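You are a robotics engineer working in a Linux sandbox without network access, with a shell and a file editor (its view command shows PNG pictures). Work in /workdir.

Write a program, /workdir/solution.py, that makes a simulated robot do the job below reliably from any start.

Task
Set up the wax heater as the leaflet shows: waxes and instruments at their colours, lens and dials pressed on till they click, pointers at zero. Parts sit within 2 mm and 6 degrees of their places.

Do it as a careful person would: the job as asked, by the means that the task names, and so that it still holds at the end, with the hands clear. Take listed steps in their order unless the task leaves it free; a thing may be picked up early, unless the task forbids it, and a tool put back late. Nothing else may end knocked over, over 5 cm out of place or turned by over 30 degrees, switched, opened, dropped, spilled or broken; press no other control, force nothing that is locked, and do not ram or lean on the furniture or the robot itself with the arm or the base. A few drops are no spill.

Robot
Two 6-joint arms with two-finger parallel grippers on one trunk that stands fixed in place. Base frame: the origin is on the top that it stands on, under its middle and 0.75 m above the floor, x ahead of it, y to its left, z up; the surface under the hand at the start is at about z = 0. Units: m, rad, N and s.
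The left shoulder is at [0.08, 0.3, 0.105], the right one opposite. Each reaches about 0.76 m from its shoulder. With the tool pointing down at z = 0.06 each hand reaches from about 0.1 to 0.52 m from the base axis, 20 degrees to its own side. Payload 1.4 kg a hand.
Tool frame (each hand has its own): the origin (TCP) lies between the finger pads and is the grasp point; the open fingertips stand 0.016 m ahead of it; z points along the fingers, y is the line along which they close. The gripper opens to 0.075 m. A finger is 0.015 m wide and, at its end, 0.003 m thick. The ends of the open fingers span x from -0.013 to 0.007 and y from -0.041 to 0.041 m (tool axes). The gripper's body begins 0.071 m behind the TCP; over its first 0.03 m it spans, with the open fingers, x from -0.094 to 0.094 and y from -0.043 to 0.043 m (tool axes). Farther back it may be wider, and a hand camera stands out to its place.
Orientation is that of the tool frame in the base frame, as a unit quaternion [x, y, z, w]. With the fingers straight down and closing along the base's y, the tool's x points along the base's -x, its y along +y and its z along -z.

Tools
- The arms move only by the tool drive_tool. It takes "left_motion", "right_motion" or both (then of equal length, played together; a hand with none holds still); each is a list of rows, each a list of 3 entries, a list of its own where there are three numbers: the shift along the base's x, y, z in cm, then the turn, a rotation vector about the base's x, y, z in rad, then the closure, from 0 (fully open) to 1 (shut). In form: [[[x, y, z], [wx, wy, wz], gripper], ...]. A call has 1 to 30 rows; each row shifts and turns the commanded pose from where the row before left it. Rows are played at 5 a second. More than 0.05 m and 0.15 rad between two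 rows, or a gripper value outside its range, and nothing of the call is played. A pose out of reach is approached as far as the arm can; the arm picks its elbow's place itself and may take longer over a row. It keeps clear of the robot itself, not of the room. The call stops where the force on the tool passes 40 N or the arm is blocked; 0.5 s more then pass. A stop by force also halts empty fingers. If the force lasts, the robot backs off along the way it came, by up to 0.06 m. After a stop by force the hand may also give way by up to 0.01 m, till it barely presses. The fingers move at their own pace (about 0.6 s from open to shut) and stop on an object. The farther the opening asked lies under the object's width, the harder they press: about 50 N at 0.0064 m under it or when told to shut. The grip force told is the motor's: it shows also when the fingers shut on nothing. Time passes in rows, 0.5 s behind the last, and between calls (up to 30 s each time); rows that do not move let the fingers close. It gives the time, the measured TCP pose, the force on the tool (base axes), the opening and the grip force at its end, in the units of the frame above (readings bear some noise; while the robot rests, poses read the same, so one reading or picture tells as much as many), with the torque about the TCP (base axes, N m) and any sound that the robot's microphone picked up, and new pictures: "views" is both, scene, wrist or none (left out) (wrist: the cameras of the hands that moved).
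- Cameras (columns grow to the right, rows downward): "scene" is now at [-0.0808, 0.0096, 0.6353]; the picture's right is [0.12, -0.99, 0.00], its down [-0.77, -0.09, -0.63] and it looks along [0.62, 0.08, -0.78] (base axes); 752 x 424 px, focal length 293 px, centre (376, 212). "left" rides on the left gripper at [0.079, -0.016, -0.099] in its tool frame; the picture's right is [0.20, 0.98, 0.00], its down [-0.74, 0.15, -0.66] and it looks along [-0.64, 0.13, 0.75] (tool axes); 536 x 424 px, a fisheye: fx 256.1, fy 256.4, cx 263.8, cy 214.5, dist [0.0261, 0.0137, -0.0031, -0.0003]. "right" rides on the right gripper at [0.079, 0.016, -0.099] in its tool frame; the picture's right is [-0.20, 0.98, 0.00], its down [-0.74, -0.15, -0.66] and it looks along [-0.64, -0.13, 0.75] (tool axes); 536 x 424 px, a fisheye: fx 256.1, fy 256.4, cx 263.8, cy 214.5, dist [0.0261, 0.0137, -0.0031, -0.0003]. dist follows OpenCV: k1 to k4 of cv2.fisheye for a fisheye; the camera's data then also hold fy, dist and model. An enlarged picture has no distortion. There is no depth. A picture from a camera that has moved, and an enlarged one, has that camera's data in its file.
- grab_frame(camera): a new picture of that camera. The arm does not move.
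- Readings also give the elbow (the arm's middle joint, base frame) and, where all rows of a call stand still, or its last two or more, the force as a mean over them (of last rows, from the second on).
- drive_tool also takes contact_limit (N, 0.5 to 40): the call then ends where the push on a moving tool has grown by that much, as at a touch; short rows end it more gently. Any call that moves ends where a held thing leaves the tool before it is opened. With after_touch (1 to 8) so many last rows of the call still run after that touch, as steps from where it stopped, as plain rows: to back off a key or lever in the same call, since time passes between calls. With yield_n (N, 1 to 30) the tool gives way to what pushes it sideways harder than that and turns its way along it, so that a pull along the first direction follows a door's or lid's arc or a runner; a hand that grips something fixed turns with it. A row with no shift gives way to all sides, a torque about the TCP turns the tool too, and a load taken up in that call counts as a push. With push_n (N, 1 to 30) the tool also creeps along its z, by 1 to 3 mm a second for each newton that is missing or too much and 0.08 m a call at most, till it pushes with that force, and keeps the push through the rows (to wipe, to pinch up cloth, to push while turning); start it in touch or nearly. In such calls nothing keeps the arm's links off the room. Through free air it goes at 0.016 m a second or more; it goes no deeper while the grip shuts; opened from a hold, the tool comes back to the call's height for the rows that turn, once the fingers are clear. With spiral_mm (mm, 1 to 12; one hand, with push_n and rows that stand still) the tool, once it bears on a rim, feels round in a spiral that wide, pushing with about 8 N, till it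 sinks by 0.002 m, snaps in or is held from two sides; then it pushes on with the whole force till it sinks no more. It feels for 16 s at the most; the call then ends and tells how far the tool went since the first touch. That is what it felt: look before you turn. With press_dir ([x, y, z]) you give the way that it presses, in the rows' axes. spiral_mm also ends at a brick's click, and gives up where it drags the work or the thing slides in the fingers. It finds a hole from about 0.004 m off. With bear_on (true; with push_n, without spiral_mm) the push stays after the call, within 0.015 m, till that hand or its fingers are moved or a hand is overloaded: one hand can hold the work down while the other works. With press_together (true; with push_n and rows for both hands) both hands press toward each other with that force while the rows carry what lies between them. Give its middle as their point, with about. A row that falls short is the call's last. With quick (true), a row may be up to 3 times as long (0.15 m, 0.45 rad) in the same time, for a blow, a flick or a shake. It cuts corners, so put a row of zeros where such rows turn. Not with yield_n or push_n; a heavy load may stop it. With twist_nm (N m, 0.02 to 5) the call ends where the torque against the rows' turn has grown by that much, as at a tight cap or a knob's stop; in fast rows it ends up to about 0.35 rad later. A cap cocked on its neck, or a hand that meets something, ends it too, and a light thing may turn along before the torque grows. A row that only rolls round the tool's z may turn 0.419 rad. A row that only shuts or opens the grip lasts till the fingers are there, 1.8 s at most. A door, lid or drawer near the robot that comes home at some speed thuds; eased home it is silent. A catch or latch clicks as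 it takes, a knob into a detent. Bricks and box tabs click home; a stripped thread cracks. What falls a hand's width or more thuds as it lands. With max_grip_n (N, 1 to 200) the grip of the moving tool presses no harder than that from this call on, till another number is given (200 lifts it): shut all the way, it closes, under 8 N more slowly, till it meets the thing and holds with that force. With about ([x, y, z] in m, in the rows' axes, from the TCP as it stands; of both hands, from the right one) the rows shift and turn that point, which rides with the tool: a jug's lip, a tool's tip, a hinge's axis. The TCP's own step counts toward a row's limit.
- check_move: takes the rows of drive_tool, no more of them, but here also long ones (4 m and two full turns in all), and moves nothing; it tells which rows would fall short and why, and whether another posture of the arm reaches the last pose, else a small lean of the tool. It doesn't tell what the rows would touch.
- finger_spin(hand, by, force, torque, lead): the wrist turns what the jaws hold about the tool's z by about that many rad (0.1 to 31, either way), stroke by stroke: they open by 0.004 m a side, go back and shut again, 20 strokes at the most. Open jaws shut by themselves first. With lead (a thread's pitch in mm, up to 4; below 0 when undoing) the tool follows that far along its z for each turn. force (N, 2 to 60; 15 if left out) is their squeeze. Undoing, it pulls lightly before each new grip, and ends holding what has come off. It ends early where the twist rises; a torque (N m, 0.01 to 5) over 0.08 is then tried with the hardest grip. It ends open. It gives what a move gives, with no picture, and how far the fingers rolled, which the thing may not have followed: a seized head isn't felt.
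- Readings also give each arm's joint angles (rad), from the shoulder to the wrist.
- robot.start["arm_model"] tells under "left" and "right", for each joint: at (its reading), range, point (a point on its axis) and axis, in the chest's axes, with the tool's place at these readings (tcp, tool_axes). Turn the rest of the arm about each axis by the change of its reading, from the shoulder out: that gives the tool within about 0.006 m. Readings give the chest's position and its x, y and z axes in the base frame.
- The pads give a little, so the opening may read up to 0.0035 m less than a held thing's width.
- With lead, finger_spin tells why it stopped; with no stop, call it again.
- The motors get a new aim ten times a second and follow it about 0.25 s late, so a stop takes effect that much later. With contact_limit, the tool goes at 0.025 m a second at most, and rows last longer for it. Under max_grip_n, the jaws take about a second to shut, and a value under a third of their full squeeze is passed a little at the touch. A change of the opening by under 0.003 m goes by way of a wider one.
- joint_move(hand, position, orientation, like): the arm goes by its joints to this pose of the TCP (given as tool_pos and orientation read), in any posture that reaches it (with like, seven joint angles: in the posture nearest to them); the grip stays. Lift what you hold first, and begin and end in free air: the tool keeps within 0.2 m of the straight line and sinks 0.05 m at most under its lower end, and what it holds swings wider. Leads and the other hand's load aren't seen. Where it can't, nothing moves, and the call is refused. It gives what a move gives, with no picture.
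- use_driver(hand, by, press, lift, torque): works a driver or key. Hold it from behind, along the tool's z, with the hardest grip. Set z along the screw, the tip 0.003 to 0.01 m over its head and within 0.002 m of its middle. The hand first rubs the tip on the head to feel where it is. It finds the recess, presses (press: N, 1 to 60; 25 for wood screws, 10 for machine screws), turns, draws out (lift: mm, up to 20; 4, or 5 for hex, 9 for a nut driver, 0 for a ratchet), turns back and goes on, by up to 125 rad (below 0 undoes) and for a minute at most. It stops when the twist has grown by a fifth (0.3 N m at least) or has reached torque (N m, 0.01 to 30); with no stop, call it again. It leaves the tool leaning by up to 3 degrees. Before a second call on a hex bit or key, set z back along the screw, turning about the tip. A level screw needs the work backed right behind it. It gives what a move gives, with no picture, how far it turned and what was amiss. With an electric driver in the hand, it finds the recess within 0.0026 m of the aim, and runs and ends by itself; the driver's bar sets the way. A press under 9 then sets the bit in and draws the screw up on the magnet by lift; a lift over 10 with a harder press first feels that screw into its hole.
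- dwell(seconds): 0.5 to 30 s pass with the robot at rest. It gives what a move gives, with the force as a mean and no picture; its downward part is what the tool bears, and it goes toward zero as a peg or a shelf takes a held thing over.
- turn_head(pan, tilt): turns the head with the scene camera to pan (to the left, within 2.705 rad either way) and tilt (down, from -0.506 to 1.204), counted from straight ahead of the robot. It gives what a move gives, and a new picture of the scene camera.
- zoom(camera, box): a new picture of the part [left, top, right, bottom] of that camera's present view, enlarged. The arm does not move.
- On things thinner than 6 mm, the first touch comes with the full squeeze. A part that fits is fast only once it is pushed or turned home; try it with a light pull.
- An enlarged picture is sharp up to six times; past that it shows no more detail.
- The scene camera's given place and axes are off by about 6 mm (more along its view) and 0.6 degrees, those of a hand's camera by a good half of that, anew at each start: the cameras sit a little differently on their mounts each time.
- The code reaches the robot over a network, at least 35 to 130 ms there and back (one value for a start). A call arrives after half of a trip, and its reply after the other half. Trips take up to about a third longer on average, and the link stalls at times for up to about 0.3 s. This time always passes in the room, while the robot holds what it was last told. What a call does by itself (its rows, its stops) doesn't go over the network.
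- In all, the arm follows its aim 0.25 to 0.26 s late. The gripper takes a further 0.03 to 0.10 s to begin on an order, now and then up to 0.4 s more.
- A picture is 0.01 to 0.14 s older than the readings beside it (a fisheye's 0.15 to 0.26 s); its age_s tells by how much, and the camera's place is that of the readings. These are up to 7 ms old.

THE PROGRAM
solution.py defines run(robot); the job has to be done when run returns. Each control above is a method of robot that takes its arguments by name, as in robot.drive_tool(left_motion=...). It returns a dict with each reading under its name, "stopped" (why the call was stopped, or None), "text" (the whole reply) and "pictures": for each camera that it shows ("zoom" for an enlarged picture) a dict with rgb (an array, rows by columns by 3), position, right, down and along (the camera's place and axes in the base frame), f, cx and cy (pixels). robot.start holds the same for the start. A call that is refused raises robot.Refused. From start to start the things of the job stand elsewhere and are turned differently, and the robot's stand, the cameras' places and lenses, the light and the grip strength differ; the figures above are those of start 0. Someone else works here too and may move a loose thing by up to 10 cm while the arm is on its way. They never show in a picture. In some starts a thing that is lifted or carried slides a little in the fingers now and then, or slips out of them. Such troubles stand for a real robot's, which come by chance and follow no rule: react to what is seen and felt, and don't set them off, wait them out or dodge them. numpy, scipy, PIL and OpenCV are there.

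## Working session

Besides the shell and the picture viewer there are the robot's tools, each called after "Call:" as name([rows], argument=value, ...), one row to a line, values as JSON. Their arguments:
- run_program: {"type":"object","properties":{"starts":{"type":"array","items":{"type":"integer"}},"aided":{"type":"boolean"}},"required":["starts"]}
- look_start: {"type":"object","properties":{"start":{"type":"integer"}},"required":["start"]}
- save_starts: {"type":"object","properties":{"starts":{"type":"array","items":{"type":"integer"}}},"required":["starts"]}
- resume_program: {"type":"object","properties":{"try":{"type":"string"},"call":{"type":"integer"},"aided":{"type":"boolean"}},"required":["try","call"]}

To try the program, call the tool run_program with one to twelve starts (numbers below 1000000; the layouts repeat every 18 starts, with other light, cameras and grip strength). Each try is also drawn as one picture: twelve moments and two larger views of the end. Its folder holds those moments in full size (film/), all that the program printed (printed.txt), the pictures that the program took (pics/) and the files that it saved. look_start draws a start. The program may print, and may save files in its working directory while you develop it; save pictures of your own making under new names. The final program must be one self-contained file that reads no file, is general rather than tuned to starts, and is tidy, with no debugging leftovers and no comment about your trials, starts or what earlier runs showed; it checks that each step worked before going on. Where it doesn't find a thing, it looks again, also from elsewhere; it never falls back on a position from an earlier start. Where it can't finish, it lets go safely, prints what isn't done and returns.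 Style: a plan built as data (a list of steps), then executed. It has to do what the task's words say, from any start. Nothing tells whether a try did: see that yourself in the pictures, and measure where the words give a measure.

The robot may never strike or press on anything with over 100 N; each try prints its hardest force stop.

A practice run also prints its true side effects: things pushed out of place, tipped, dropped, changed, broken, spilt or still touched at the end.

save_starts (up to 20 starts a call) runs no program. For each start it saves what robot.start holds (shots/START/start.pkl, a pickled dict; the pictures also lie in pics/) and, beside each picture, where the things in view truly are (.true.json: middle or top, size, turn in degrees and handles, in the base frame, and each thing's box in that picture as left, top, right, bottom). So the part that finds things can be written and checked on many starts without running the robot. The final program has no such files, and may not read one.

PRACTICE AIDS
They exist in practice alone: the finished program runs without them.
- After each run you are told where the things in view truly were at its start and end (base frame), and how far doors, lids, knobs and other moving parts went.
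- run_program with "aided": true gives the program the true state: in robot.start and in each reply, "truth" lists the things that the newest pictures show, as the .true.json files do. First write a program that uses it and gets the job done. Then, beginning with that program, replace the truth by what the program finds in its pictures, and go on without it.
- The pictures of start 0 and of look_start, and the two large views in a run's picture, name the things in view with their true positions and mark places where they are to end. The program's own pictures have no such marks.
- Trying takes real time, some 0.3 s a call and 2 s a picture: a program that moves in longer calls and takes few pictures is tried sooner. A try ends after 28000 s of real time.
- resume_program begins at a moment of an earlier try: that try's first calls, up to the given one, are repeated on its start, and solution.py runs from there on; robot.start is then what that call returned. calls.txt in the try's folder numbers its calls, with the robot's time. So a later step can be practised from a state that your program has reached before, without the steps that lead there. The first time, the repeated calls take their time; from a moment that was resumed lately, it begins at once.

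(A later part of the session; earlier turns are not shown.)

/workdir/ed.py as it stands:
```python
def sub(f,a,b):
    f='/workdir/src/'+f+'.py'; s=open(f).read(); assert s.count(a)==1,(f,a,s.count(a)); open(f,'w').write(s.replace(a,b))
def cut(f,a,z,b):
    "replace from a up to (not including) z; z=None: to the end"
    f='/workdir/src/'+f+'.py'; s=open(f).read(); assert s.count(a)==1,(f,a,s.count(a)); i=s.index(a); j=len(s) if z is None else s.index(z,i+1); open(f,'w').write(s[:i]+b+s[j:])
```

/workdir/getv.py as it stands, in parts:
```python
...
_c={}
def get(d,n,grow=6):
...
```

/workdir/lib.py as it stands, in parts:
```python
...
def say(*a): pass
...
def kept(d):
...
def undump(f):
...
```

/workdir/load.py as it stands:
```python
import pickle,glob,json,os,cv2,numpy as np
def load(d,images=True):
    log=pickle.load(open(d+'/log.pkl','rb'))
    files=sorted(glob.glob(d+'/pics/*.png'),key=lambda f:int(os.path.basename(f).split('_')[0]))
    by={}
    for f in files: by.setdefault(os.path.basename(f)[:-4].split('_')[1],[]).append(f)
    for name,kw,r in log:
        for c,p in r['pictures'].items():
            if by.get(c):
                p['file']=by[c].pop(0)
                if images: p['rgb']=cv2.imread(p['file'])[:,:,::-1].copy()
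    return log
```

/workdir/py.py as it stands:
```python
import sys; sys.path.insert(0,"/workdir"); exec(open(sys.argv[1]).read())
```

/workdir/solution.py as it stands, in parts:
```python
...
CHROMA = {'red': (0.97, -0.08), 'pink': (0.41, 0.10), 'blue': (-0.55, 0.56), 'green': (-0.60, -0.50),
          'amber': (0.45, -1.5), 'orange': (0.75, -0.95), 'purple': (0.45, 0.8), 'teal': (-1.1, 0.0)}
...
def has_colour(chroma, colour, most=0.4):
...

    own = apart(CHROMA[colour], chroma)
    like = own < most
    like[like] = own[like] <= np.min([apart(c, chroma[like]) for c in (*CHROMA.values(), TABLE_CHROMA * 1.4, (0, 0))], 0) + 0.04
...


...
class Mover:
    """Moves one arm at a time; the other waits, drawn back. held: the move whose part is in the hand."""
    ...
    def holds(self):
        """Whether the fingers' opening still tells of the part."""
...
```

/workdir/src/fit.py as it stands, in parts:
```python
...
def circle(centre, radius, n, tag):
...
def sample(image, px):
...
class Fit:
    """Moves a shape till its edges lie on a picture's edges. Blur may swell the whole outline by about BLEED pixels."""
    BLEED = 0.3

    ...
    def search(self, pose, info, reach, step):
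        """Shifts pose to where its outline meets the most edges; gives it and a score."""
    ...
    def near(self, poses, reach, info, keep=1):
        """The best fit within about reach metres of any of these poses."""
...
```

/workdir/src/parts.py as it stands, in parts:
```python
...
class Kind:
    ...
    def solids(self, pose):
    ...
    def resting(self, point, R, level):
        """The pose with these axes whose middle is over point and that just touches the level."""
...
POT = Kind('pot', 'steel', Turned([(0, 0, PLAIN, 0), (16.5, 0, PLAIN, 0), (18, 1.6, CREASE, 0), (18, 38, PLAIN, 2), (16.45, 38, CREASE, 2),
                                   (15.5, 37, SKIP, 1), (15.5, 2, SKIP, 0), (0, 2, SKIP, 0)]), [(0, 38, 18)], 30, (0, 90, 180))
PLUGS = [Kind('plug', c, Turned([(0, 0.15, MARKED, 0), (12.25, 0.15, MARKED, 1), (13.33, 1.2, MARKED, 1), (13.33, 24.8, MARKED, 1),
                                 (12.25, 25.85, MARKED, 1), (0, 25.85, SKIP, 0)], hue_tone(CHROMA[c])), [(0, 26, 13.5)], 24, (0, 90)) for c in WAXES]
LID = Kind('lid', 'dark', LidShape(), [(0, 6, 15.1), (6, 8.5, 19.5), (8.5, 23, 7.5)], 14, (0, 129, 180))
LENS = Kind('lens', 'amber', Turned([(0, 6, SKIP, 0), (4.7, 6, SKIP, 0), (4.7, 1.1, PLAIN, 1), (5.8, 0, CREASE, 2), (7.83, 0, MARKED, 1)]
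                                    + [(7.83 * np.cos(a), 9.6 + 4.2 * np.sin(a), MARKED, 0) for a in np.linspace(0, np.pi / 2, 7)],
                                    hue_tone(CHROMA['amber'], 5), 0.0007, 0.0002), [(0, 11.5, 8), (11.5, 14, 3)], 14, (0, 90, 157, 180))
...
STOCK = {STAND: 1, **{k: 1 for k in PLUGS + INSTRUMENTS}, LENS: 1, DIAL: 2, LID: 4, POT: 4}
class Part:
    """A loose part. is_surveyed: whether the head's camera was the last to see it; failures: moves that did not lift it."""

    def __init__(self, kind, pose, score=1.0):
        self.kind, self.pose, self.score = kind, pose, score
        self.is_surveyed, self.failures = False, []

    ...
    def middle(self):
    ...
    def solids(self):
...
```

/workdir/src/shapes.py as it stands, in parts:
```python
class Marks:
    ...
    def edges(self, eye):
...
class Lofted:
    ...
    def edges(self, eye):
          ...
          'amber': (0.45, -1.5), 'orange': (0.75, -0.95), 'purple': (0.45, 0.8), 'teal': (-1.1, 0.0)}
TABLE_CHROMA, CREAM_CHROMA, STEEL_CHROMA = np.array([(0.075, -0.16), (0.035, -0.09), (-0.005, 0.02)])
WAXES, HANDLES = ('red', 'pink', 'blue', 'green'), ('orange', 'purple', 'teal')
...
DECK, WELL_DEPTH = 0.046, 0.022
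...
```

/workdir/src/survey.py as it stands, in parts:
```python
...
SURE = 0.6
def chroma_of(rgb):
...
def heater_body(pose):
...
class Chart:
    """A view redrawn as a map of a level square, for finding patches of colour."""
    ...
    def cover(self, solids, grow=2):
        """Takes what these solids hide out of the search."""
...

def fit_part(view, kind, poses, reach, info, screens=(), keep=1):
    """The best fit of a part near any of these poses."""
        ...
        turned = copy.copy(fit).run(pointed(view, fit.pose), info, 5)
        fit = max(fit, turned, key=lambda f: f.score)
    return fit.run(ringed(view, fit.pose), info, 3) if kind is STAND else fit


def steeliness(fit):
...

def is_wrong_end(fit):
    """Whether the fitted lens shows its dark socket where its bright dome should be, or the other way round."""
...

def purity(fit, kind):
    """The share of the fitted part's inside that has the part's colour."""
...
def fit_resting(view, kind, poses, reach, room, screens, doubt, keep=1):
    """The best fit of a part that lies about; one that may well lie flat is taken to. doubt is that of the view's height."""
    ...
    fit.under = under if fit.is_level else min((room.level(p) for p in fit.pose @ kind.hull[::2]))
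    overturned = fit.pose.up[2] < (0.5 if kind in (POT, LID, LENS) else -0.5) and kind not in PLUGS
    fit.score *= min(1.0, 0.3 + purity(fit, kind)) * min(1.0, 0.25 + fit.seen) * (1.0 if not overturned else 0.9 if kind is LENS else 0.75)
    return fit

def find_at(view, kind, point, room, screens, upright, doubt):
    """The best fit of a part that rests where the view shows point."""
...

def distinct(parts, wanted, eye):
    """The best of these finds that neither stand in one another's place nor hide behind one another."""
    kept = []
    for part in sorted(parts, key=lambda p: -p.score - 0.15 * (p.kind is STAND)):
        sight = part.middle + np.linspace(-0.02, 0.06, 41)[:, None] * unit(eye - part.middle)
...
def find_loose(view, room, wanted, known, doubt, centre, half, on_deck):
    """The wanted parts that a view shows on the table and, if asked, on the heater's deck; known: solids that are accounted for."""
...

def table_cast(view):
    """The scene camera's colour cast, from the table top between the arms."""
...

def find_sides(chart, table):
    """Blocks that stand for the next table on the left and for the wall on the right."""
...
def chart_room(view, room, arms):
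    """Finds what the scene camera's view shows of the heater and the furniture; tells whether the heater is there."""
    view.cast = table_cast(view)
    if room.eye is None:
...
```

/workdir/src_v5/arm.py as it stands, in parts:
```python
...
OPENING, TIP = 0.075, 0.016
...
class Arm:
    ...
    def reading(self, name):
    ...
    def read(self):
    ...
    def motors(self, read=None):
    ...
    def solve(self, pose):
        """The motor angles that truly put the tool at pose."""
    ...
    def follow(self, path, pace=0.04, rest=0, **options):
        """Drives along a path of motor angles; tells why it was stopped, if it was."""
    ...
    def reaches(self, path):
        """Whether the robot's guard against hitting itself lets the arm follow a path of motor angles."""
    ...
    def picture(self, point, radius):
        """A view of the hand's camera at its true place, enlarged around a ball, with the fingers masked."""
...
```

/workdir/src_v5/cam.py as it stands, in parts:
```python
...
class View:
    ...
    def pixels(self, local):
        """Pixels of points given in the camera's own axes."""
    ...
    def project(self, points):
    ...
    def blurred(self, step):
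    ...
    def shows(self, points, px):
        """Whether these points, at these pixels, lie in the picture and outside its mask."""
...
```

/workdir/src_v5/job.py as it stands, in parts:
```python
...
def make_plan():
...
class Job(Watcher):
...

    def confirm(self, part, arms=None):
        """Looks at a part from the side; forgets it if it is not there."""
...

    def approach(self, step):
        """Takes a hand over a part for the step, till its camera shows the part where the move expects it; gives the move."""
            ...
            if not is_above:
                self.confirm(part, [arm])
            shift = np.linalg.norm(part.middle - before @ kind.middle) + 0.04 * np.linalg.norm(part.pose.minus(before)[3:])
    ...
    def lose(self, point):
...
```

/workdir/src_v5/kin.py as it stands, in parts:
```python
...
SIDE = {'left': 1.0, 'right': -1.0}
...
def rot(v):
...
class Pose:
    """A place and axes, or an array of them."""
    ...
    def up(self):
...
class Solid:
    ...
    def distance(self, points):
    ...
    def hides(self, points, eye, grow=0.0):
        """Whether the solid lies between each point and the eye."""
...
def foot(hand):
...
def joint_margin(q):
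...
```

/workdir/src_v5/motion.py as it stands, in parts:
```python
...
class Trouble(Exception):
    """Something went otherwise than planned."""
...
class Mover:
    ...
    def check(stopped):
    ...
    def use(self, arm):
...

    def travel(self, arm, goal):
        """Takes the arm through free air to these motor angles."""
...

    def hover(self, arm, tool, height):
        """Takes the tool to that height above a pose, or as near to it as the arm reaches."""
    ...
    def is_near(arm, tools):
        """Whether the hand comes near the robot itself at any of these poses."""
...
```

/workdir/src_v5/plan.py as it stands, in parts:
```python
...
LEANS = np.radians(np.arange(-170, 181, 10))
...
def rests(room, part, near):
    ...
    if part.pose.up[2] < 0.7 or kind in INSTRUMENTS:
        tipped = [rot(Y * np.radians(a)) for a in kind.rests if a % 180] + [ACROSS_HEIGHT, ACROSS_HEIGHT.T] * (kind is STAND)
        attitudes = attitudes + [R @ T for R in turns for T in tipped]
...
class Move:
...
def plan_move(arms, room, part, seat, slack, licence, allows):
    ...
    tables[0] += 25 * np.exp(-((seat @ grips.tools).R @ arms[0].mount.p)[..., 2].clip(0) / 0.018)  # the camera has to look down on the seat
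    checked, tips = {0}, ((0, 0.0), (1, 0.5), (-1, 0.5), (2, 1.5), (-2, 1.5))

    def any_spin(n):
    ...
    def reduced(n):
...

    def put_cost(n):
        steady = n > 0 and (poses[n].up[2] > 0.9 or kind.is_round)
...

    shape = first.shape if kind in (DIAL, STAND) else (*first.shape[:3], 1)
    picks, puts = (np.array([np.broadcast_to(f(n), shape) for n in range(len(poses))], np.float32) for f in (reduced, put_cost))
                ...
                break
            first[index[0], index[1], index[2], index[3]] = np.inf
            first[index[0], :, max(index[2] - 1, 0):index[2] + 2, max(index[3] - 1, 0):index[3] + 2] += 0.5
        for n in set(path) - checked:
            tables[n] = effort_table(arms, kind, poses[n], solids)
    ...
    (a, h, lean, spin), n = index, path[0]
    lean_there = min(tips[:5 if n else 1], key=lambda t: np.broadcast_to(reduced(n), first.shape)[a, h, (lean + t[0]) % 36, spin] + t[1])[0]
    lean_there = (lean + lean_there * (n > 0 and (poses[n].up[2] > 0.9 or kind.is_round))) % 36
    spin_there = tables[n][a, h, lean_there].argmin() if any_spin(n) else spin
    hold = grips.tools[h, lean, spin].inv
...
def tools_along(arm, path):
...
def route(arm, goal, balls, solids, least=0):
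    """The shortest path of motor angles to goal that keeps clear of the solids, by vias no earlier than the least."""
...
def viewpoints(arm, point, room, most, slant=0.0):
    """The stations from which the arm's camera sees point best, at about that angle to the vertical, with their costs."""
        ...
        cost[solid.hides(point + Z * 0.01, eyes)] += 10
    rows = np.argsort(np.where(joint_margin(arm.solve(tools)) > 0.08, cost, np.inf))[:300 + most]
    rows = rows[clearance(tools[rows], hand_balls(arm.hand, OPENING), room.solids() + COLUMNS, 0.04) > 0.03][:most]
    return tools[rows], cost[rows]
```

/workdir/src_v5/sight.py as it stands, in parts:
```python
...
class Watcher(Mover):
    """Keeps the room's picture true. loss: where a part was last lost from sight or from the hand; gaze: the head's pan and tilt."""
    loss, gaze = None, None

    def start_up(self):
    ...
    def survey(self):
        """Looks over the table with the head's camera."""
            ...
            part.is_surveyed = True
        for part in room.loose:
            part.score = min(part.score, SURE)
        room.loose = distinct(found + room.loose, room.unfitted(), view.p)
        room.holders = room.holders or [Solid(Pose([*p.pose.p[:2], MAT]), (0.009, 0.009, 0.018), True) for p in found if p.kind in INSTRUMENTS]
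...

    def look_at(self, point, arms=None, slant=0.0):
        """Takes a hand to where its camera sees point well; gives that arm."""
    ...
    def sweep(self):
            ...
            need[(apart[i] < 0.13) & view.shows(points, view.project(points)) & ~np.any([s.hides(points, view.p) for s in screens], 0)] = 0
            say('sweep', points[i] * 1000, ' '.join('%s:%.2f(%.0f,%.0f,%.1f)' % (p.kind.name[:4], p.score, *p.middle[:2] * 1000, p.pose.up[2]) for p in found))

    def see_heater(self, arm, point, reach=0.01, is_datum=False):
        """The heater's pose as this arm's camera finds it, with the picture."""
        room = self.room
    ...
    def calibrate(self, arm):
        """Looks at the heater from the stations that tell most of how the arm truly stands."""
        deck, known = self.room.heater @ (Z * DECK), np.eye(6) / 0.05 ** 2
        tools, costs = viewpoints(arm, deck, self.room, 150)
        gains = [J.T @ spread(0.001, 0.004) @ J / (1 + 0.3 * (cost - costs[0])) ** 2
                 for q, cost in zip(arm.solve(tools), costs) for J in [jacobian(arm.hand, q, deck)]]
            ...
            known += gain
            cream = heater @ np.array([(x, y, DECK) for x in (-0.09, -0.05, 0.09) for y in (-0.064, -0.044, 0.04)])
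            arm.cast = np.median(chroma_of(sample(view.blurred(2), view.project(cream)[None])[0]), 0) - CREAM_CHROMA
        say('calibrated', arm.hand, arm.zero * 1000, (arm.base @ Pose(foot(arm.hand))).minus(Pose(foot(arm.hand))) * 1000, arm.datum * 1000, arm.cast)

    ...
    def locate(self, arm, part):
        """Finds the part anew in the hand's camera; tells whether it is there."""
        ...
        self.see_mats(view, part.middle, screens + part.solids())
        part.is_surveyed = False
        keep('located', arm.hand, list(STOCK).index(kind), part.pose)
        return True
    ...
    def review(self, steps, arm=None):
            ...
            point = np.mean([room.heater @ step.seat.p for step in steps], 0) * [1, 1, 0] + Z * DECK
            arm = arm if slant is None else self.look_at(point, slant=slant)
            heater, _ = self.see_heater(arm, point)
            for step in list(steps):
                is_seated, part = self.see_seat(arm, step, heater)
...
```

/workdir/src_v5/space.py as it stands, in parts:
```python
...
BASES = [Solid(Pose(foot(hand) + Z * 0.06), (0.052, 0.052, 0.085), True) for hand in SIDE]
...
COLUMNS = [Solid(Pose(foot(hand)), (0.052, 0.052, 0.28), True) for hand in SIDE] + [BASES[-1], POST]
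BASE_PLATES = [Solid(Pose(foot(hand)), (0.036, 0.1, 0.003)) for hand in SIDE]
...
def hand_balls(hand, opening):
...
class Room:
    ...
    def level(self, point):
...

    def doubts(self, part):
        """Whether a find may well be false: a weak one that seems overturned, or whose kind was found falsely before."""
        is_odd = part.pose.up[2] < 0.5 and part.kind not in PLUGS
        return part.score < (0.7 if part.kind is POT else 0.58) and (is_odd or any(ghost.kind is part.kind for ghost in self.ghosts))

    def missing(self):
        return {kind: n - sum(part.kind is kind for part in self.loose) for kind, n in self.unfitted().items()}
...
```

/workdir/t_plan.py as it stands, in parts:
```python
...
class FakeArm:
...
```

```bash
cd /workdir; python3 ev.py 017_start33 128 145 | head; python3 show.py 017_start33 3 0.6 135r 135 ; 
```

```text
[129] STEP pot in the green well 247 
[131] move right 3.49 last [139.8 -58.9 0. ] 36 [20, 19] 
[135] locate pot 0.946 [-2.8 4.2 2.4] 1 True 
[140] gripped 35.2 17.4 
[144] hold 0.862 [-0.5 0.1 -0.5 -4.6 1. 1.7] 35.2 
[145] heater 0.9 0.853 [-0.1 -0.3 -0.4 -0.4 2.7 -0.6] 
```

View /tmp/t.png

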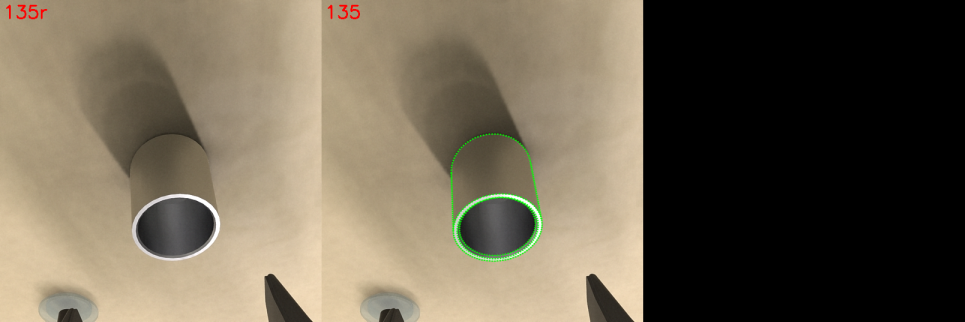

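```bash
cd /workdir; cat > t_x.py <<'EOF'
from getv import *
import glob,getv,re
for d in sorted(glob.glob('runs/01[5-7]_*')):
    K=kept(d); cast={}; info={}
    for n,h in re.findall(r'\[(\d+)\] calibrated (\w+)',open(d+'/out.txt').read()):
        cs=[]
        for k in [k for k in K if k[1]=='fit' and k[2]==h and k[0]<=int(n) and k[6]>.6]:
            v,pose=get(d,k[0])
            cream=pose@np.array([(x,y,DECK) for x in (-0.09,-0.05,0.09) for y in (-0.064,-0.044,0.04)])
            rgb=sample(v.blurred(2),v.project(cream)[None])[0]; cs.append(np.median(chroma_of(rgb),0)-CREAM_CHROMA)
        cast[h]=cs; info[h]=np.median(rgb,0)
    o={}
    for k in [k for k in K if k[1]=='locate' and list(STOCK)[k[3]] is POT and k[6]>0.7 and k[4].up[2]>.8][:6]:
        v,pose=get(d,k[0]); P=pose@circle(Z*0.038,0.009,16,0)[:,:3]
        o.setdefault(k[2],[]).append(np.median(chroma_of(sample(v.blurred(1),v.project(P)[None])[0]),0))
    for h in o:
        a=np.mean(o[h],0)-STEEL_CHROMA
        if np.linalg.norm(a-cast[h][-1])>0.03: print(d[5:],h,len(o[h]),(a-cast[h][-1]).round(3),(a-np.median(cast[h],0)).round(3),np.std(cast[h],0).round(3),info[h].round())
    getv._c.clear()
EOF
python3 t_x.py
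```

```text
016_start41 right 3 [ 0.011 -0.037] [ 0.01  -0.034] [0.011 0.031] [254. 248. 224.]
017_start33 right 1 [ 0.048 -0.062] [ 0.036 -0.026] [0.015 0.022] [254. 254. 244.]
```

```bash
cd /workdir; cat > t_x.py <<'EOF'
from getv import *
import glob,getv,re
E=[]
for d in sorted(glob.glob('runs/01[5-7]_*')):
    K=kept(d); cast={}; tab={}; room=undump('dump/first/%s_loose.pkl'%d[5:])[1]
    for n,h in re.findall(r'\[(\d+)\] calibrated (\w+)',open(d+'/out.txt').read()):
        cs=[]; ts=[]
        for k in [k for k in K if k[1]=='fit' and k[2]==h and k[0]<=int(n) and k[6]>.6]:
            v,pose=get(d,k[0])
            cream=pose@np.array([(x,y,DECK) for x in (-0.09,-0.05,0.09) for y in (-0.064,-0.044,0.04)])
            rgb=sample(v.blurred(2),v.project(cream)[None])[0]; cs.append(np.median(chroma_of(rgb),0)-CREAM_CHROMA)
            c=Chart(v,-0.012,pose.p[:2],(0.2,0.2)); c.cover([heater_body(pose)]+room.mats+room.leaflet+BASES,8)
            ok=c.free&(c.rgb.max(2)<245)&(c.rgb.mean(2)>50)
            if ok.sum()>100: ts.append(np.median(c.chroma[ok],0)-TABLE_CHROMA)
        cast[h]=cs; tab[h]=ts
    o={}
    for k in [k for k in K if k[1]=='locate' and list(STOCK)[k[3]] is POT and k[6]>0.7 and k[4].up[2]>.8][:6]:
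        v,pose=get(d,k[0]); P=pose@circle(Z*0.038,0.009,16,0)[:,:3]
        o.setdefault(k[2],[]).append(np.median(chroma_of(sample(v.blurred(1),v.project(P)[None])[0]),0))
    for h in o:
        a=np.mean(o[h],0)-STEEL_CHROMA
        E.append([*(a-np.median(cast[h],0)),*(a-np.median(tab[h],0)),len(tab[h])])
    getv._c.clear()
E=np.array(E); print(len(E)); print(np.percentile(E,[0,5,50,95,100],axis=0).round(3))
EOF
python3 t_x.py
```

```text
37
[[-0.025 -0.034 -0.026 -0.015  5.   ]
 [-0.011 -0.025 -0.015 -0.014  5.   ]
 [-0.002 -0.012 -0.002  0.     5.   ]
 [ 0.01   0.001  0.006  0.021  5.   ]
 [ 0.036  0.006  0.009  0.024  5.   ]]
```

```bash
cd /workdir; python3 - <<'EOF'
from ed import *
sub('shapes','TABLE_CHROMA, CREAM_CHROMA, STEEL_CHROMA = np.array([(0.075, -0.16), (0.035, -0.09), (-0.005, 0.02)])','TABLE_CHROMA, STEEL_CHROMA = np.array([0.075, -0.16]), np.array([-0.005, 0.02])')
cut('survey','def table_cast(view):','def find_sides','''def table_cast(view, centre, half, solids=()):
    """A camera's colour cast, from the table top that it sees in that rectangle beside these solids."""
    chart = Chart(view, -0.012, centre, half)
    chart.cover(solids, 8)
    bare = chart.free & (chart.rgb.max(2) < 245) & (chart.rgb.mean(2) > 25)
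    return view.cast + (np.median(chart.chroma[bare], 0) - TABLE_CHROMA if bare.sum() > 100 else 0)


''')
sub('survey','view.cast = table_cast(view)','view.cast = table_cast(view, (0.17, 0), (0.07, 0.25))')
sub('sight','''            cream = heater @ np.array([(x, y, DECK) for x in (-0.09, -0.05, 0.09) for y in (-0.064, -0.044, 0.04)])
            arm.cast = np.median(chroma_of(sample(view.blurred(2), view.project(cream)[None])[0]), 0) - CREAM_CHROMA
''','''            casts.append(table_cast(view, deck[:2], (0.2, 0.2), [heater_body(heater)] + room.mats + room.leaflet + BASES))
            arm.cast = np.median(casts, 0)
''')
sub('sight','''        deck, known = self.room.heater @ (Z * DECK), np.eye(6) / 0.05 ** 2
        tools, costs = viewpoints(arm, deck, self.room, 150)
''','''        room, casts = self.room, []
        deck, known = room.heater @ (Z * DECK), np.eye(6) / 0.05 ** 2
        tools, costs = viewpoints(arm, deck, room, 150)
''')
sub('survey','''    overturned = fit.pose.up[2] < (0.5 if kind in (POT, LID, LENS) else -0.5) and kind not in PLUGS
    fit.score *= min(1.0, 0.3 + purity(fit, kind)) * min(1.0, 0.25 + fit.seen) * (1.0 if not overturned else 0.9 if kind is LENS else 0.75)
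''','''    lying, overturned = {'pot': (0.9, 0.75), 'lid': (0.75, 0.75), 'plug': (1, 1), 'lens': (0.9, 1)}.get(kind.name, (1, 0.75))
    fit.score = min(fit.score, fit.cover + 0.15) if kind is POT else fit.score
    fit.score *= 1 if fit.pose.up[2] > 0.5 else lying if fit.pose.up[2] > -0.5 else overturned
    fit.score *= min(1.0, 0.3 + purity(fit, kind)) * min(1.0, 0.25 + fit.seen)
''')
sub('fit','''    """Moves a shape till its edges lie on a picture's edges. Blur may swell the whole outline by about BLEED pixels."""''','''    """Moves a shape till its edges lie on a picture's edges. Blur may swell the whole outline by about BLEED pixels.
    score: the share of its edges that are found; cover: the same, with edges that crowd together counted once; seen: the share in view."""''')
# ways and viewpoints
cut('motion','    def travel(self, arm, goal):','    def hover','''    def way(self, arm, goal):
        """A path through free air to these motor angles that the robot lets the arm take, or None."""
        self.use(arm)
        balls = hand_balls(arm.hand, arm.reading('grip_width'))
        if self.held:
            balls = np.vstack([balls, np.pad(self.held.hold @ self.held.part.kind.hull[::3], ((0, 0), (0, 1)))])
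        for least in (0, 4, 5, 6):
            path = route(arm, goal, balls, self.room.solids(), least)
            if not self.is_near(arm, tools_along(arm, [arm.motors()] + path)) or arm.reaches(path):
                return path
        return None

    def travel(self, arm, goal):
        path = self.way(arm, goal)
        self.check(arm.follow(path, rest=2) if path else 'no way there')

''')
cut('sight','    def look_at(self','    def see_heater','''    def look_at(self, point, first=None, slant=0.0):
        """Takes a hand, best the first one, to where its camera sees point well; gives that arm, or None."""
        options = [(cost - (arm is self.busy) - 20 * (arm is first), arm, tools[i]) for arm in self.arms
                   for tools, costs in [viewpoints(arm, point, self.room, 6, slant)] for i, cost in enumerate(costs) if cost < 30]
        for _, arm, tool in sorted(options, key=lambda option: option[0]):
            path = self.way(arm, arm.solve(tool))
            if path:
                self.check(arm.follow(path, rest=2))
                return arm
        return None

    def is_there(self, part, first=None):
        """Looks at a part from the side; forgets it if it is not there."""
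        arm = self.look_at(part.middle, first, 0.5)
        if arm and self.locate(arm, part):
            return True
        self.room.loose.remove(part)
        self.room.ghosts.append(part)
        return False

    def sweep(self):
        """Checks doubtful finds with the hands' cameras and searches for what is missing: first where a part was lost,
        then where the head's camera cannot see, then all over the table."""
        room = self.room
        points = np.array([(x, y, 0.01) for x in np.arange(-0.06, 0.68, 0.02) for y in np.arange(-0.8, 0.8, 0.02)])
        screens = BASES + [heater_body(room.heater)] + room.fitted(room.heater)
        is_open = np.min([s.distance(points) for s in BASES + room.sides + room.leaflet], 0) > 0.01
        points = points[is_open & (np.min([np.linalg.norm(points - foot(hand), axis=1) for hand in SIDE], 0) < 0.66)]
        on_deck = heater_body(room.heater).distance(points) < 0
        need = 0.1 + np.any([s.hides(points, room.eye.p, 0.012) for s in screens + BASE_PLATES], 0) * ~on_deck
        if self.loss is not None:
            need += 4 * np.exp(-np.linalg.norm((points - self.loss)[:, :2], axis=1) / 0.08)
        points[on_deck, 2] += DECK
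        apart = np.linalg.norm(points[:, None] - points, axis=2)
        for _ in range(20):
            for part in [part for part in room.loose if room.doubts(part)]:
                self.is_there(part)
            if max(room.missing().values()) <= 0 or not need.any():
                return
            i = ((apart < 0.09) @ need * (0.5 + (need > 0))).argmax()
            arm = self.look_at(points[i], slant=self.sweeps % 3 * 0.3)
            need[apart[i] < (0.03 if arm else 0.09)] = 0
            if arm:
                view, known = arm.picture(points[i], 0.14), [s for part in room.loose for s in part.solids()]
                found = find_loose(view, room, room.missing(), known, 0.002, points[i, :2], (0.16, 0.16), self.loss is not None)
                room.loose = distinct(found, room.unfitted(), view.p, room.loose)
                need[(apart[i] < 0.13) & view.shows(points, view.project(points)) & ~np.any([s.hides(points, view.p) for s in screens], 0)] = 0
                say('sweep', points[i] * 1000, ' '.join('%s:%.2f(%.0f,%.0f,%.1f)' % (p.kind.name[:4], p.score, *p.middle[:2] * 1000, p.pose.up[2]) for p in found))

''')
sub('sight','''    """Keeps the room's picture true. loss: where a part was last lost from sight or from the hand; gaze: the head's pan and tilt."""
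    loss, gaze = None, None
''','''    """Keeps the room's picture true. loss: where a part was last lost from sight or from the hand; gaze: the head's pan and tilt;
    sweeps: how many searches in a row have left something missing."""
    loss, gaze, sweeps = None, None, 0
''')
sub('sight','''            if max(room.missing().values()) <= 0 or not need.any():
                return
            i =''','''            if max(room.missing().values()) <= 0 or not need.any():
                break
            i =''')
sub('sight','''for p in found))

    def see_heater''','''for p in found))
        self.sweeps = (self.sweeps + 1) * (max(room.missing().values()) > 0)

    def see_heater''')
sub('sight','''        part.is_surveyed = False
''','''        part.is_surveyed, part.is_checked = False, True
''')
sub('sight','''            arm = arm if slant is None else self.look_at(point, slant=slant)
''','''            arm = arm if slant is None else self.look_at(point, slant=slant)
            self.check(arm is None and 'no way to see the heater')
''')
sub('sight','''        for part in room.loose:
            part.score = min(part.score, SURE)
''','''        for part in room.loose:
            part.score = min(part.score, SURE + 0.05 * part.is_checked)
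''')
sub('survey','''def distinct(parts, wanted, eye):
    """The best of these finds that neither stand in one another's place nor hide behind one another."""
    kept = []
''','''def distinct(parts, wanted, eye, known=()):
    """The known parts and the best of these finds that neither stand in one another's place nor hide behind one another."""
    kept = list(known)
''')
sub('parts','''is_surveyed: whether the head's camera was the last to see it; failures: moves that did not lift it."""''','''is_surveyed: whether the head's camera was the last to see it; is_checked: whether a hand's camera
    has seen it close up; failures: moves that did not lift it."""''')
sub('parts','self.is_surveyed, self.failures = False, []','self.is_surveyed, self.is_checked, self.failures = False, False, []')
cut('space','    def doubts(self','    def missing','''    def doubts(self, part):
        """Whether a find may well be false: a weak one, above all if it seems overturned or its kind was found falsely before."""
        is_odd = part.pose.up[2] < 0.5 and part.kind not in PLUGS or any(ghost.kind is part.kind for ghost in self.ghosts)
        return not part.is_checked and part.score < (0.66 if is_odd else 0.58)

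''')
cut('job','    def confirm(self','    def approach','''    def confirm(self, part, arm=None):
        if not self.is_there(part, arm):
            self.lose(part.middle)
            raise Trouble(f'no {part.kind.name} where it was seen')

''')
sub('job','self.confirm(part, [arm])','self.confirm(part, arm)')
sub('plan','''    rows = np.argsort(np.where(joint_margin(arm.solve(tools)) > 0.08, cost, np.inf))[:300 + most]
    rows = rows[clearance(tools[rows], hand_balls(arm.hand, OPENING), room.solids() + COLUMNS, 0.04) > 0.03][:most]
    return tools[rows], cost[rows]
''','''    ranks, rows = np.argsort(cost), []
    for some in np.array_split(ranks[joint_margin(arm.solve(tools[ranks])) > 0.08], 12):
        if len(rows) < most:
            rows += list(some[clearance(tools[some], hand_balls(arm.hand, OPENING), room.solids() + COLUMNS, 0.04) > 0.03])
    return tools[rows[:most]], cost[rows[:most]]
''')
EOF
grep -n "def __getitem__" -A3 src/kin.py; grep -n "^LOW\|^HIGH\|LOW," src/kin.py | head; cat > t_x.py <<'EOF'
from lib import *
import time
from t_plan import FakeArm
v,room,part=undump('dump/017_start40/0124_locate.pkl')
arms=[FakeArm(h) for h in SIDE]
for p in [part.middle,np.array([.039,.499,.019]),np.array([0,.3,.01]),np.array([-.02,.2,.01]),np.array([.06,.38,.01]),np.array([.12,.3,.01]),np.array([.1,0,.01]),np.array([.62,.5,.01]),np.array([.6,0,.01]),np.array([.3,.8,.01]),np.array([.05,-.42,.01])]:
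    t=time.time(); o=[viewpoints(a,p,room,6,0.5)[1].round(1)[[0,-1]] for a in arms]; print(p,o,'%.1fs'%(time.time()-t))
EOF
python3 t_x.py
```

```text
45:    def __getitem__(self, index):
46-        return Pose(self.p[index], self.R[index])
47-
48-    @property
12:LOW = np.array([-2.583, -1.536, 0.55, -1.536, 0.035, -2.059])
13:HIGH = np.array([3.019, 2.059, 3.054, 1.536, 3.107, 2.059])
147:    return np.nan_to_num(np.minimum(q - LOW, HIGH - q).min(-1), nan=-1.0)
[0.1107 0.4427 0.0152] [array([0.6, 0.8]), array([11.8, 13.3])] 1.1s
[0.039 0.499 0.019] [array([0.2, 0.7]), array([15.8, 20.1])] 0.0s
[0.   0.3  0.01] [array([6.6, 9.1]), array([4.1, 4.7])] 0.0s
[-0.02  0.2   0.01] [array([2. , 4.7]), array([0.6, 1.9])] 0.0s
[0.06 0.38 0.01] [array([2.7, 2.9]), array([17.8, 18.5])] 0.0s
[0.12 0.3  0.01] [array([3.6, 3.8]), array([3.8, 4.4])] 0.0s
[0.1  0.   0.01] [array([0.5, 0.9]), array([0.5, 0.9])] 0.0s
[0.62 0.5  0.01] [array([3.5, 4. ]), array([30.8, 31.2])] 0.0s
[0.6  0.   0.01] [array([24.5, 25.1]), array([24.5, 25.1])] 0.0s
[0.3  0.8  0.01] [array([2. , 2.6]), array([47.4, 47.7])] 0.0s
[ 0.05 -0.42  0.01] [array([11.2, 20.3]), array([1.3, 1.6])] 0.0s
```

```bash
cd /workdir; python3 - <<'EOF'
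from ed import *
sub('sight','cost - (arm is self.busy) - 20 * (arm is first)','cost - (arm is self.busy) - 5 * (arm is first)')
sub('plan','''    checked, tips = {0}, ((0, 0.0), (1, 0.5), (-1, 0.5), (2, 1.5), (-2, 1.5))
''','''    checked, refusals = {0}, 0
''')
cut('plan','    def put_cost(n):','    shape = first.shape','''    def tips(n):
        """The steps of lean by which the part may be off that rest when it is let go, with their costs by lean."""
        is_upright = poses[n].up[2] > 0.9
        most = 0 if n == 0 or not (is_upright or kind.is_round) else 6 if is_upright and kind is LID else 3 if is_upright and kind is LENS else 2
        onto_dome = kind is LENS and not is_upright
        return [(k, np.where(onto_dome & (k * LEANS < 0), 5 * k ** 4, 0.4 * k * k)) for k in range(-most, most + 1)]

    def put_cost(n):
        return np.min([np.roll(reduced(n), -k, 2) + costs[:, None] for k, costs in tips(n)], 0)

''')
sub('plan','''            first[index[0], index[1], index[2], index[3]] = np.inf
            first[index[0], :, max(index[2] - 1, 0):index[2] + 2, max(index[3] - 1, 0):index[3] + 2] += 0.5
''','''            refusals += 1
            first[index] = np.inf
            first[index[0], :, max(index[2] - 1, 0):index[2] + 2, max(index[3] - 1, 0):index[3] + 2] += 0.25 * refusals
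            first[index[0]] += np.inf if refusals > 30 else 0
''')
cut('plan','    lean_there = min(tips','    spin_there =','''    there = np.broadcast_to(reduced(n), first.shape)[a, h, :, spin]
    lean_there = (lean + min(tips(n), key=lambda tip: there[(lean + tip[0]) % 36] + tip[1][lean])[0]) % 36
''')
sub('plan','for a in kind.rests if a % 180]','for a in kind.rests if a % 180 and not 150 < a < 180]')
EOF
grep -h "TROUBLE" runs/01[4-7]_*/out.txt | sed 's/^\[[0-9]*\] //; s/row [0-9]* //; s/(left hand)\|(right hand)//' | cut -c1-70 | sort | uniq -c | sort -rn; for f in runs/01[4-7]_*; do grep -B6 "left the tool\|not in the hand" $f/out.txt | grep "STEP\|left the\|not in the\|gripped" | tr '\n' ' ' | sed "s/the commanded pose is now the measured one//g; s/TROUBLE stopped in//g; s/: the held thing//g" | cut -c1-250 | sed "s|^|${f:5} |"; [ -n "$(grep 'left the tool\|not in the hand' $f/out.txt)" ] && echo; done | grep .
```

```text
     25 TROUBLE no way to see it
     20 TROUBLE no way to reach it
     18 TROUBLE no pot where it was seen
     11 TROUBLE the heater is not where it was
     11 TROUBLE out of reach
     10 TROUBLE no room to set it down
      6 TROUBLE the pot is not in the hand
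      5 TROUBLE no way to reach the stand
      4 TROUBLE the plug is not in the hand
      4 TROUBLE the hand is held up
      4 TROUBLE stopped in : the held thing left the tool; the commanded pose 
      3 TROUBLE the lens does not stay in place
      2 TROUBLE the lid is not in the hand
      1 TROUBLE the pot does not stay in place
      1 TROUBLE stopped in : the arm was blocked; the commanded pose is now th
      1 TROUBLE no stand where it was seen
      1 TROUBLE no plug where it was seen
      1 TROUBLE no lid where it was seen
014_start0 [86] STEP pot in the blue well 142 [94]   gripped 35 19 [96]  row 2 (left hand) left the tool;  [96] STEP pot in the blue well 155 [97] TROUBLE the pot is not in the hand 
015_start10 [350]   gripped 0 10 [351] TROUBLE the lid is not in the hand 
015_start11 [478] STEP right dial at zero 736 [487]   gripped 24.1 50.1 [490]  row 1 (right hand) left the tool;  
015_start23 [333]   gripped 37.5 21 [334] TROUBLE the lid is not in the hand 
015_start25 [232]   gripped 0 0 [233] TROUBLE the plug is not in the hand [243]   gripped 0 46.1 [244] TROUBLE the plug is not in the hand 
015_start9 [263]   gripped 0 38.3 [264] TROUBLE the plug is not in the hand 
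016_start15 [35] STEP pot in the red well 83.7 [46]   gripped 0.7 0.1 [47] TROUBLE the pot is not in the hand 
016_start17 [200]   gripped 0 24.3 [201] TROUBLE the pot is not in the hand [202] STEP pot in the green well 498 [210]   gripped 0 45.3 [211] TROUBLE the pot is not in the hand 
016_start8 [253]  row 8 (right hand) left the tool;  [254] STEP green wax in its pot 441 [255] TROUBLE the plug is not in the hand 
017_start18 [151] STEP pot in the green well 294 [157]   gripped 0 35 [158] TROUBLE the pot is not in the hand 
017_start35 [66] STEP pot in the pink well 139 [73]   gripped 34.9 17.9 [75]  row 7 (left hand) left the tool;  [75] STEP pot in the pink well 162 [76] TROUBLE the pot is not in the hand 
```

```bash
cd /workdir; cat > t_reg.py <<'EOF'
# regression of find_loose on dumps: t_reg.py K PATTERN [n]
from lib import *
import glob,re,json,time
for cur in sorted(glob.glob(sys.argv[3]))[:int(sys.argv[4]) if len(sys.argv)>4 else None][int(sys.argv[2])::2]:
    v,room,wanted,*a=undump(cur); t=time.time()
    found=find_loose(v,room,wanted,*a)
    if 'first' in cur:
        miss=[k.name for k,n in wanted.items() for _ in range(n-sum(p.kind is k for p in found))]
        odd=['%s:%.2f(%.0f,%.0f,%.1f)'%(p.kind.name[:4],p.score,*p.middle[:2]*1000,p.pose.up[2]) for p in found if p.score<0.66 or p.pose.up[2]<0.5 and p.kind not in PLUGS]
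        print(cur[11:-10],int(re.search(r'start(\d+)',cur)[1])%18,'missing',*miss,'|',*odd,flush=True)
    else:
        o=['%.2f(%.0f,%.0f,%.1f)'%(p.score,*p.middle[:2]*1000,p.pose.up[2]) for p in found if p.kind is POT]
        if o: print(cur[-14:-10],*o,flush=True)
EOF
export OMP_NUM_THREADS=1; (python3 py.py t_reg.py 0 'dump/017_start35/*loose.pkl' 32 & python3 py.py t_reg.py 1 'dump/017_start35/*loose.pkl' 32; wait) 2>&1 | sort | tail -20;  (python3 py.py t_reg.py 0 'dump/first/*' & python3 py.py t_reg.py 1 'dump/first/*' ; wait) 2>&1 | sort -k2 -n
```

```text
0014 0.86(281,335,1.0) 0.86(298,455,1.0) 0.62(400,668,1.0)
0042 0.69(120,422,1.0)
0085 0.59(401,669,1.0) 0.59(389,71,-0.0)
0097 0.67(121,420,1.0)
0116 0.63(274,417,-0.0)
0123 0.55(378,-124,-0.0)
0141 0.55(458,-226,0.0)
0200 0.84(127,413,1.0)
0264 0.56(412,123,0.9)
017_start18 0 missing plug | pot:0.65(451,278,1.0) lid:0.64(157,117,1.0)
017_start19 1 missing lens | lid:0.65(357,-2,0.9)
016_start20 2 missing | lid:0.62(159,-127,1.0)
017_start21 3 missing pot | pot:0.62(436,469,1.0) lid:0.62(254,100,1.0) lid:0.58(245,-4,1.0)
015_start22 4 missing pot | pot:0.65(429,420,1.0)
017_start40 4 missing pot | pot:0.77(458,293,-0.0) pot:0.66(424,417,1.0)
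015_start23 5 missing lens | stan:0.99(478,-573,-0.0) lid:0.63(160,-111,1.0)
016_start41 5 missing | stan:0.99(478,-573,-0.0) pot:0.66(472,-186,1.0) lid:0.63(161,-111,1.0)
015_start24 6 missing | lid:0.66(116,149,1.0) lid:0.60(111,-114,1.0) lid:0.57(218,-330,1.0)
015_start25 7 missing | pot:0.65(558,7,1.0)
016_start43 7 missing | pot:0.62(557,6,1.0)
016_start8 8 missing dial | pot:0.66(577,213,1.0) lid:0.65(177,70,1.0) lid:0.62(111,-57,1.0)
015_start9 9 missing lens | lid:0.64(219,-113,1.0) lid:0.61(207,-192,1.0)
015_start10 10 missing lid | pot:0.64(290,559,1.0) lid:0.60(189,68,1.0)
017_start28 10 missing | lid:0.66(189,67,1.0) lid:0.57(440,528,1.0)
015_start11 11 missing dial | lid:0.66(228,101,0.9) pot:0.64(444,347,1.0)
015_start12 12 missing | pot:0.65(474,-47,1.0) lid:0.61(190,-6,1.0)
016_start13 13 missing | lid:0.66(638,219,1.0) lid:0.57(257,101,0.9)
017_start31 13 missing | lid:0.60(257,101,0.9)
016_start14 14 missing | lens:0.84(203,-488,0.0) lid:0.64(172,181,1.0) lid:0.58(161,-65,1.0) lid:0.58(184,4,1.0)
017_start32 14 missing | lens:0.80(203,-488,-0.9) lid:0.65(162,-66,1.0) lid:0.63(184,3,1.0)
016_start15 15 missing | lid:0.65(430,460,1.0) lid:0.61(184,294,1.0) lid:0.60(241,5,1.0)
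017_start33 15 missing |
016_start16 16 missing | lid:0.66(288,345,1.0) pot:0.64(482,233,1.0) lid:0.59(161,57,1.0) pot:0.59(451,445,1.0) lid:0.56(246,-48,1.0)
016_start17 17 missing pot |
017_start35 17 missing pot | lid:0.65(470,400,1.0) pot:0.62(400,668,1.0)
```

```bash
cd /workdir; cat > t_x.py <<'EOF'
from getv import *
import time
from t_plan import job_of,chain_of
import t_plan
v0,room,*_=undump('dump/first/017_start32_loose.pkl')
if sys.argv[2]=='a':
  for n in (352,354,356,358,360,366,370,387,389,391,393,477):
    v,pose=get('017_start32',n); before=LENS.resting(pose@LENS.middle,np.eye(3),room.level(pose.p))
    fit=fit_resting(v,LENS,[before],0.025,room,[],0.003)
    point=fit.pose@LENS.middle if fit.score>0.4 else before@LENS.middle
    others=[find_at(v,LENS,point,room,[],u,0.003) for u in (True,False)]
    print(n,' '.join('%.2f@%.0f%s'%(f.score,np.degrees(np.arccos(f.pose.up[2])),'L'*f.is_level) for f in [fit]+others),flush=True)
else:
  plan=make_plan(); step=plan[12]; room.done=plan[:12]; room.loose=[]; j=job_of(room)
  for a,az in ((157,0.07),(180,0),(90,1),(157,2.5)):
    t=time.time(); part=Part(LENS,LENS.resting(np.array([.203,-.488,0]),rot(Z*az)@rot(Y*np.radians(a)),0)); room.loose=[part]
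    print(a,chain_of(j,step,[part])[0],'%.0fs'%(time.time()-t),flush=True)
EOF
export OMP_NUM_THREADS=1; (python3 py.py t_x.py a > /tmp/a.txt 2>&1 & python3 py.py t_x.py b > /tmp/b.txt 2>&1; wait); cat /tmp/a.txt /tmp/b.txt
```

```text
352 0.38@24 0.15@1L 0.78@157L
354 0.42@23 0.44@21 0.87@158L
356 0.56@6L 0.56@6L 0.84@174L
358 0.31@15 0.22@33 0.47@89L
360 0.51@8L 0.51@8L 0.88@158L
366 0.38@29 0.40@30 0.86@156L
370 0.56@5L 0.57@5L 0.87@157L
387 0.23@1L 0.23@1L 0.59@90L
389 0.54@1L 0.54@1L 0.64@179L
391 0.30@21 0.56@1L 0.62@160L
393 0.52@1L 0.52@1L 0.45@179L
477 0.47@1L 0.47@1L 0.53@179L
157 lens r30(26,40) r18(0,0) r11(50,40) 29s
180 lens r36(29,49) r18(0,0) r12(50,40) 29s
90 lens r18(0,0) r11(50,40) 10s
157 lens r23(37,30) r12(50,40) 16s
```

```bash
cd /workdir; python3 - <<'EOF'
from ed import *
sub('survey','''        fit = max(fit, turned, key=lambda f: f.score)
    return''','''        fit = max(fit, turned, key=lambda f: f.score)
    if kind is LENS and is_wrong_end(fit):
        fit = fit.near([fit.pose @ Pose(Z * LENS.height, rot(X * np.pi))], 0.002, info)
    return''')
s=open('/workdir/src/survey.py').read()
i=s.index('def is_wrong_end'); j=s.index('def purity'); f=s[i:j]; s=s[:i]+s[j:]; k=s.index('def fit_part'); open('/workdir/src/survey.py','w').write(s[:k]+f+s[k:])
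EOF
sed -i "s/'%.2f@%.0f%s'%(f.score,np.degrees(np.arccos(f.pose.up\[2\])),'L'\*f.is_level)/'%.2f@%.0f%s p%.2f s%.2f z%.0f |'%(f.score,np.degrees(np.arccos(f.pose.up[2])),'L'*f.is_level,purity(f,LENS),f.seen,1000*(f.pose@LENS.middle)[2])/" t_x.py; python3 py.py t_x.py a
```

```text
352 0.76@158L p0.58 s1.00 z10 | 0.78@157L p0.59 s1.00 z10 | 0.56@88L p0.68 s1.00 z3 |
354 0.88@158L p0.86 s1.00 z10 | 0.84@157L p1.00 s1.00 z10 | 0.87@158L p0.86 s1.00 z10 |
356 0.83@174L p1.00 s1.00 z8 | 0.83@174L p1.00 s1.00 z8 | 0.84@174L p1.00 s1.00 z8 |
358 0.93@156L p1.00 s1.00 z10 | 0.93@156L p1.00 s1.00 z10 | 0.93@156L p1.00 s1.00 z10 |
360 0.86@160L p1.00 s1.00 z9 | 0.86@160L p1.00 s1.00 z9 | 0.86@160L p1.00 s1.00 z9 |
366 0.87@156L p1.00 s1.00 z9 | 0.55@25 p0.99 s1.00 z9 | 0.65@84L p0.97 s1.00 z10 |
370 0.56@5L p0.67 s1.00 z5 | 0.57@5L p0.67 s1.00 z5 | 0.87@157L p0.82 s1.00 z9 |
387 0.86@179L p0.87 s1.00 z15 | 0.86@179L p0.87 s1.00 z15 | 0.59@90L p0.80 s1.00 z14 |
389 0.62@179L p0.45 s1.00 z17 | 0.61@179L p0.45 s1.00 z17 | 0.65@179L p0.48 s1.00 z17 |
391 0.31@156L p0.30 s1.00 z19 | 0.32@157L p0.30 s1.00 z18 | 0.62@160L p0.58 s1.00 z13 |
393 0.45@179L p0.24 s1.00 z17 | 0.41@30 p0.57 s1.00 z13 | 0.41@88L p0.49 s1.00 z10 |
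477 0.53@179L p0.38 s1.00 z8 | 0.53@179L p0.38 s1.00 z8 | 0.52@179L p0.38 s1.00 z8 |
```

```bash
cd /workdir; python3 - <<'EOF'
from ed import *
sub('survey','''    own = apart(CHROMA[colour], chroma)
''','''    chroma = np.maximum(chroma, -1.7)
    own = apart(CHROMA[colour], chroma)
''')
EOF
python3 py.py t_x.py a | tail -4; cat mk.sh; cat > src/faults.py <<'EOF'

# ---- development only: a short plan in which each part is let fall once, somewhere on its way
_full_plan = make_plan
def make_plan():
    p = _full_plan()
    return [p[i] for i in (0, 1, 4, 8, 12, 13, 15, 16, 17)]
_travel, _fallen, _rng = Mover.travel, {}, []
def travel(self, arm, goal):
    if not _rng: _rng.append(np.random.default_rng(int(abs(self.link.robot.start['left_tool_pos'][2]) * 1e4 + abs(self.link.robot.start['right_tool_pos'][2]) * 1e6)))
    kind = self.held and self.held.part.kind
    key = kind and (kind, sum(s.kind is kind for s in self.room.done))
    if kind and key not in _fallen and self.holds():
        _fallen[key] = 1
        path = self.way(arm, goal)
        qs = [arm.motors()] + path
        qs = [a + (b - a) * t for a, b in zip(qs, qs[1:]) for t in np.arange(8) / 8] + [qs[-1]]
        share = _rng[0].choice([0, 0, _rng[0].random(), _rng[0].random(), 1])
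        n = int(share * (len(qs) - 1))
        if n: self.check(arm.follow(qs[1:n + 1]))
        arm.closure = float(np.clip(1 - (self.held.width + 0.003) / OPENING, 0, 1))
        arm.follow(qs[n:n + 3])
        arm.closure = 1.0
        arm.follow([arm.motors(arm.command)], rest=3)
        say('FAULT', kind.name, share, arm.tool().p * 1000)
        raise Trouble('the held thing left the tool')
    return _travel(self, arm, goal)
Mover.travel = travel
EOF
cat > strip.py <<'EOF'
# builds the final solution.py: no development logging
import re,ast
mods='kin cam fit turned shapes parts survey space arm plan motion sight job'.split()
s=''.join(open(f'/workdir/src/{m}.py').read() for m in mods)
s=''.join(l for l in s.splitlines(True) if not re.match(r'\s*(say|keep)\(',l))
ast.parse(s); assert not re.search(r'\bsay\(|[^_.]\bkeep\(',s)
open('/workdir/solution.py','w').write(s); print(len(s.splitlines()),'lines')
EOF
python3 ev.py 017_start33 452 500 s | grep -v "mat \|heater"| head -40
```

```text
389 0.65@179L p0.48 s1.00 z17 | 0.64@179L p0.48 s1.00 z17 | 0.67@179L p0.51 s1.00 z17 |
391 0.31@156L p0.30 s1.00 z19 | 0.32@157L p0.30 s1.00 z18 | 0.62@160L p0.58 s1.00 z13 |
393 0.67@179L p0.49 s1.00 z17 | 0.47@30 p0.71 s1.00 z13 | 0.47@88L p0.61 s1.00 z10 |
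477 0.64@179L p0.52 s1.00 z8 | 0.63@179L p0.50 s1.00 z8 | 0.61@179L p0.50 s1.00 z8 |
cd /workdir; [ $# = 0 ] && set plan motion sight job
cat $(for f in kin cam fit turned shapes parts survey space arm "$@" dev; do echo src/$f.py; done) > solution.py
[453] hold 0.721 [ 0.1 0.3 0.1 14.3 4.3 -21.3] 21.8 
[455] settle [ 0.3 0.7 -4.3] 
[456] settle [-0.2 0.4 -4.5] 
[457] settle [-0. 1.6 -4.2] 
[458] settle [-0.4 1.3 -3.9] 
[460] settle [ 0.1 1.9 -7. ] 
[461] settle [ 0.5 3.5 -7. ] 
[462] settle [-0. 2. -6.5] 
[463] settle [-0.5 2.2 -5.9] 
[463] TROUBLE the hand is held up 
[464] STEP stand in its frame 829 
[466] hold 0.761 [ 0.8 0.2 -0.7 -6.8 -6.4 8.1] 21.8 
[468] settle [-0.8 -1.4 -0.6] 
[470] settle [-0.5 -0.7 -3.5] 
[471] settle [-0.1 0.5 -3.4] 
[472] settle [-1. -0. -2.8] 
[473] settle [-0.6 2.2 -1.7] 
[473] down [ 0.6 -2.3 9.8 -5.4 -8.4 -4.2] [-2.4, 1.5, 5.2] 
[474] down [ 1. -5.2 5.6 -23.2 -11.6 -9.1] [-1.5, 0.5, 5.9] 
[477] hold 0.817 [ -0.1 0.6 4.1 9.5 -10.5 -2.2] 21.8 
[479] settle [-0.4 2.2 10.8] 
[480] settle [-0.1 1.8 9.4] 
[481] settle [-0.8 -4.7 6.1] 
[482] settle [ 0.6 -4.4 6.2] 
[482] TROUBLE the hand is held up 
[483] STEP stand in its frame 859 
[485] hold 0.785 [ -0.7 0. 0.2 -4.1 -27. 24.5] 21.8 
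[489] STEP stand in its frame 869 
[489] move left 8.97 last [ 320.8 -183.1 8. ] 22 [30, 29] 
[492] locate stand 0.8 [-3.7 1.8 2.2] 1 True 
[494] settle [ 0.9 -2.1 6.3] 
[495] settle [-0.7 -2.2 6.4] 
[496] settle [ 0.5 -1. 5.4] 
[497] settle [ 0.4 -1.2 1.3] 
[498] gripped 21.8 18.2 
```

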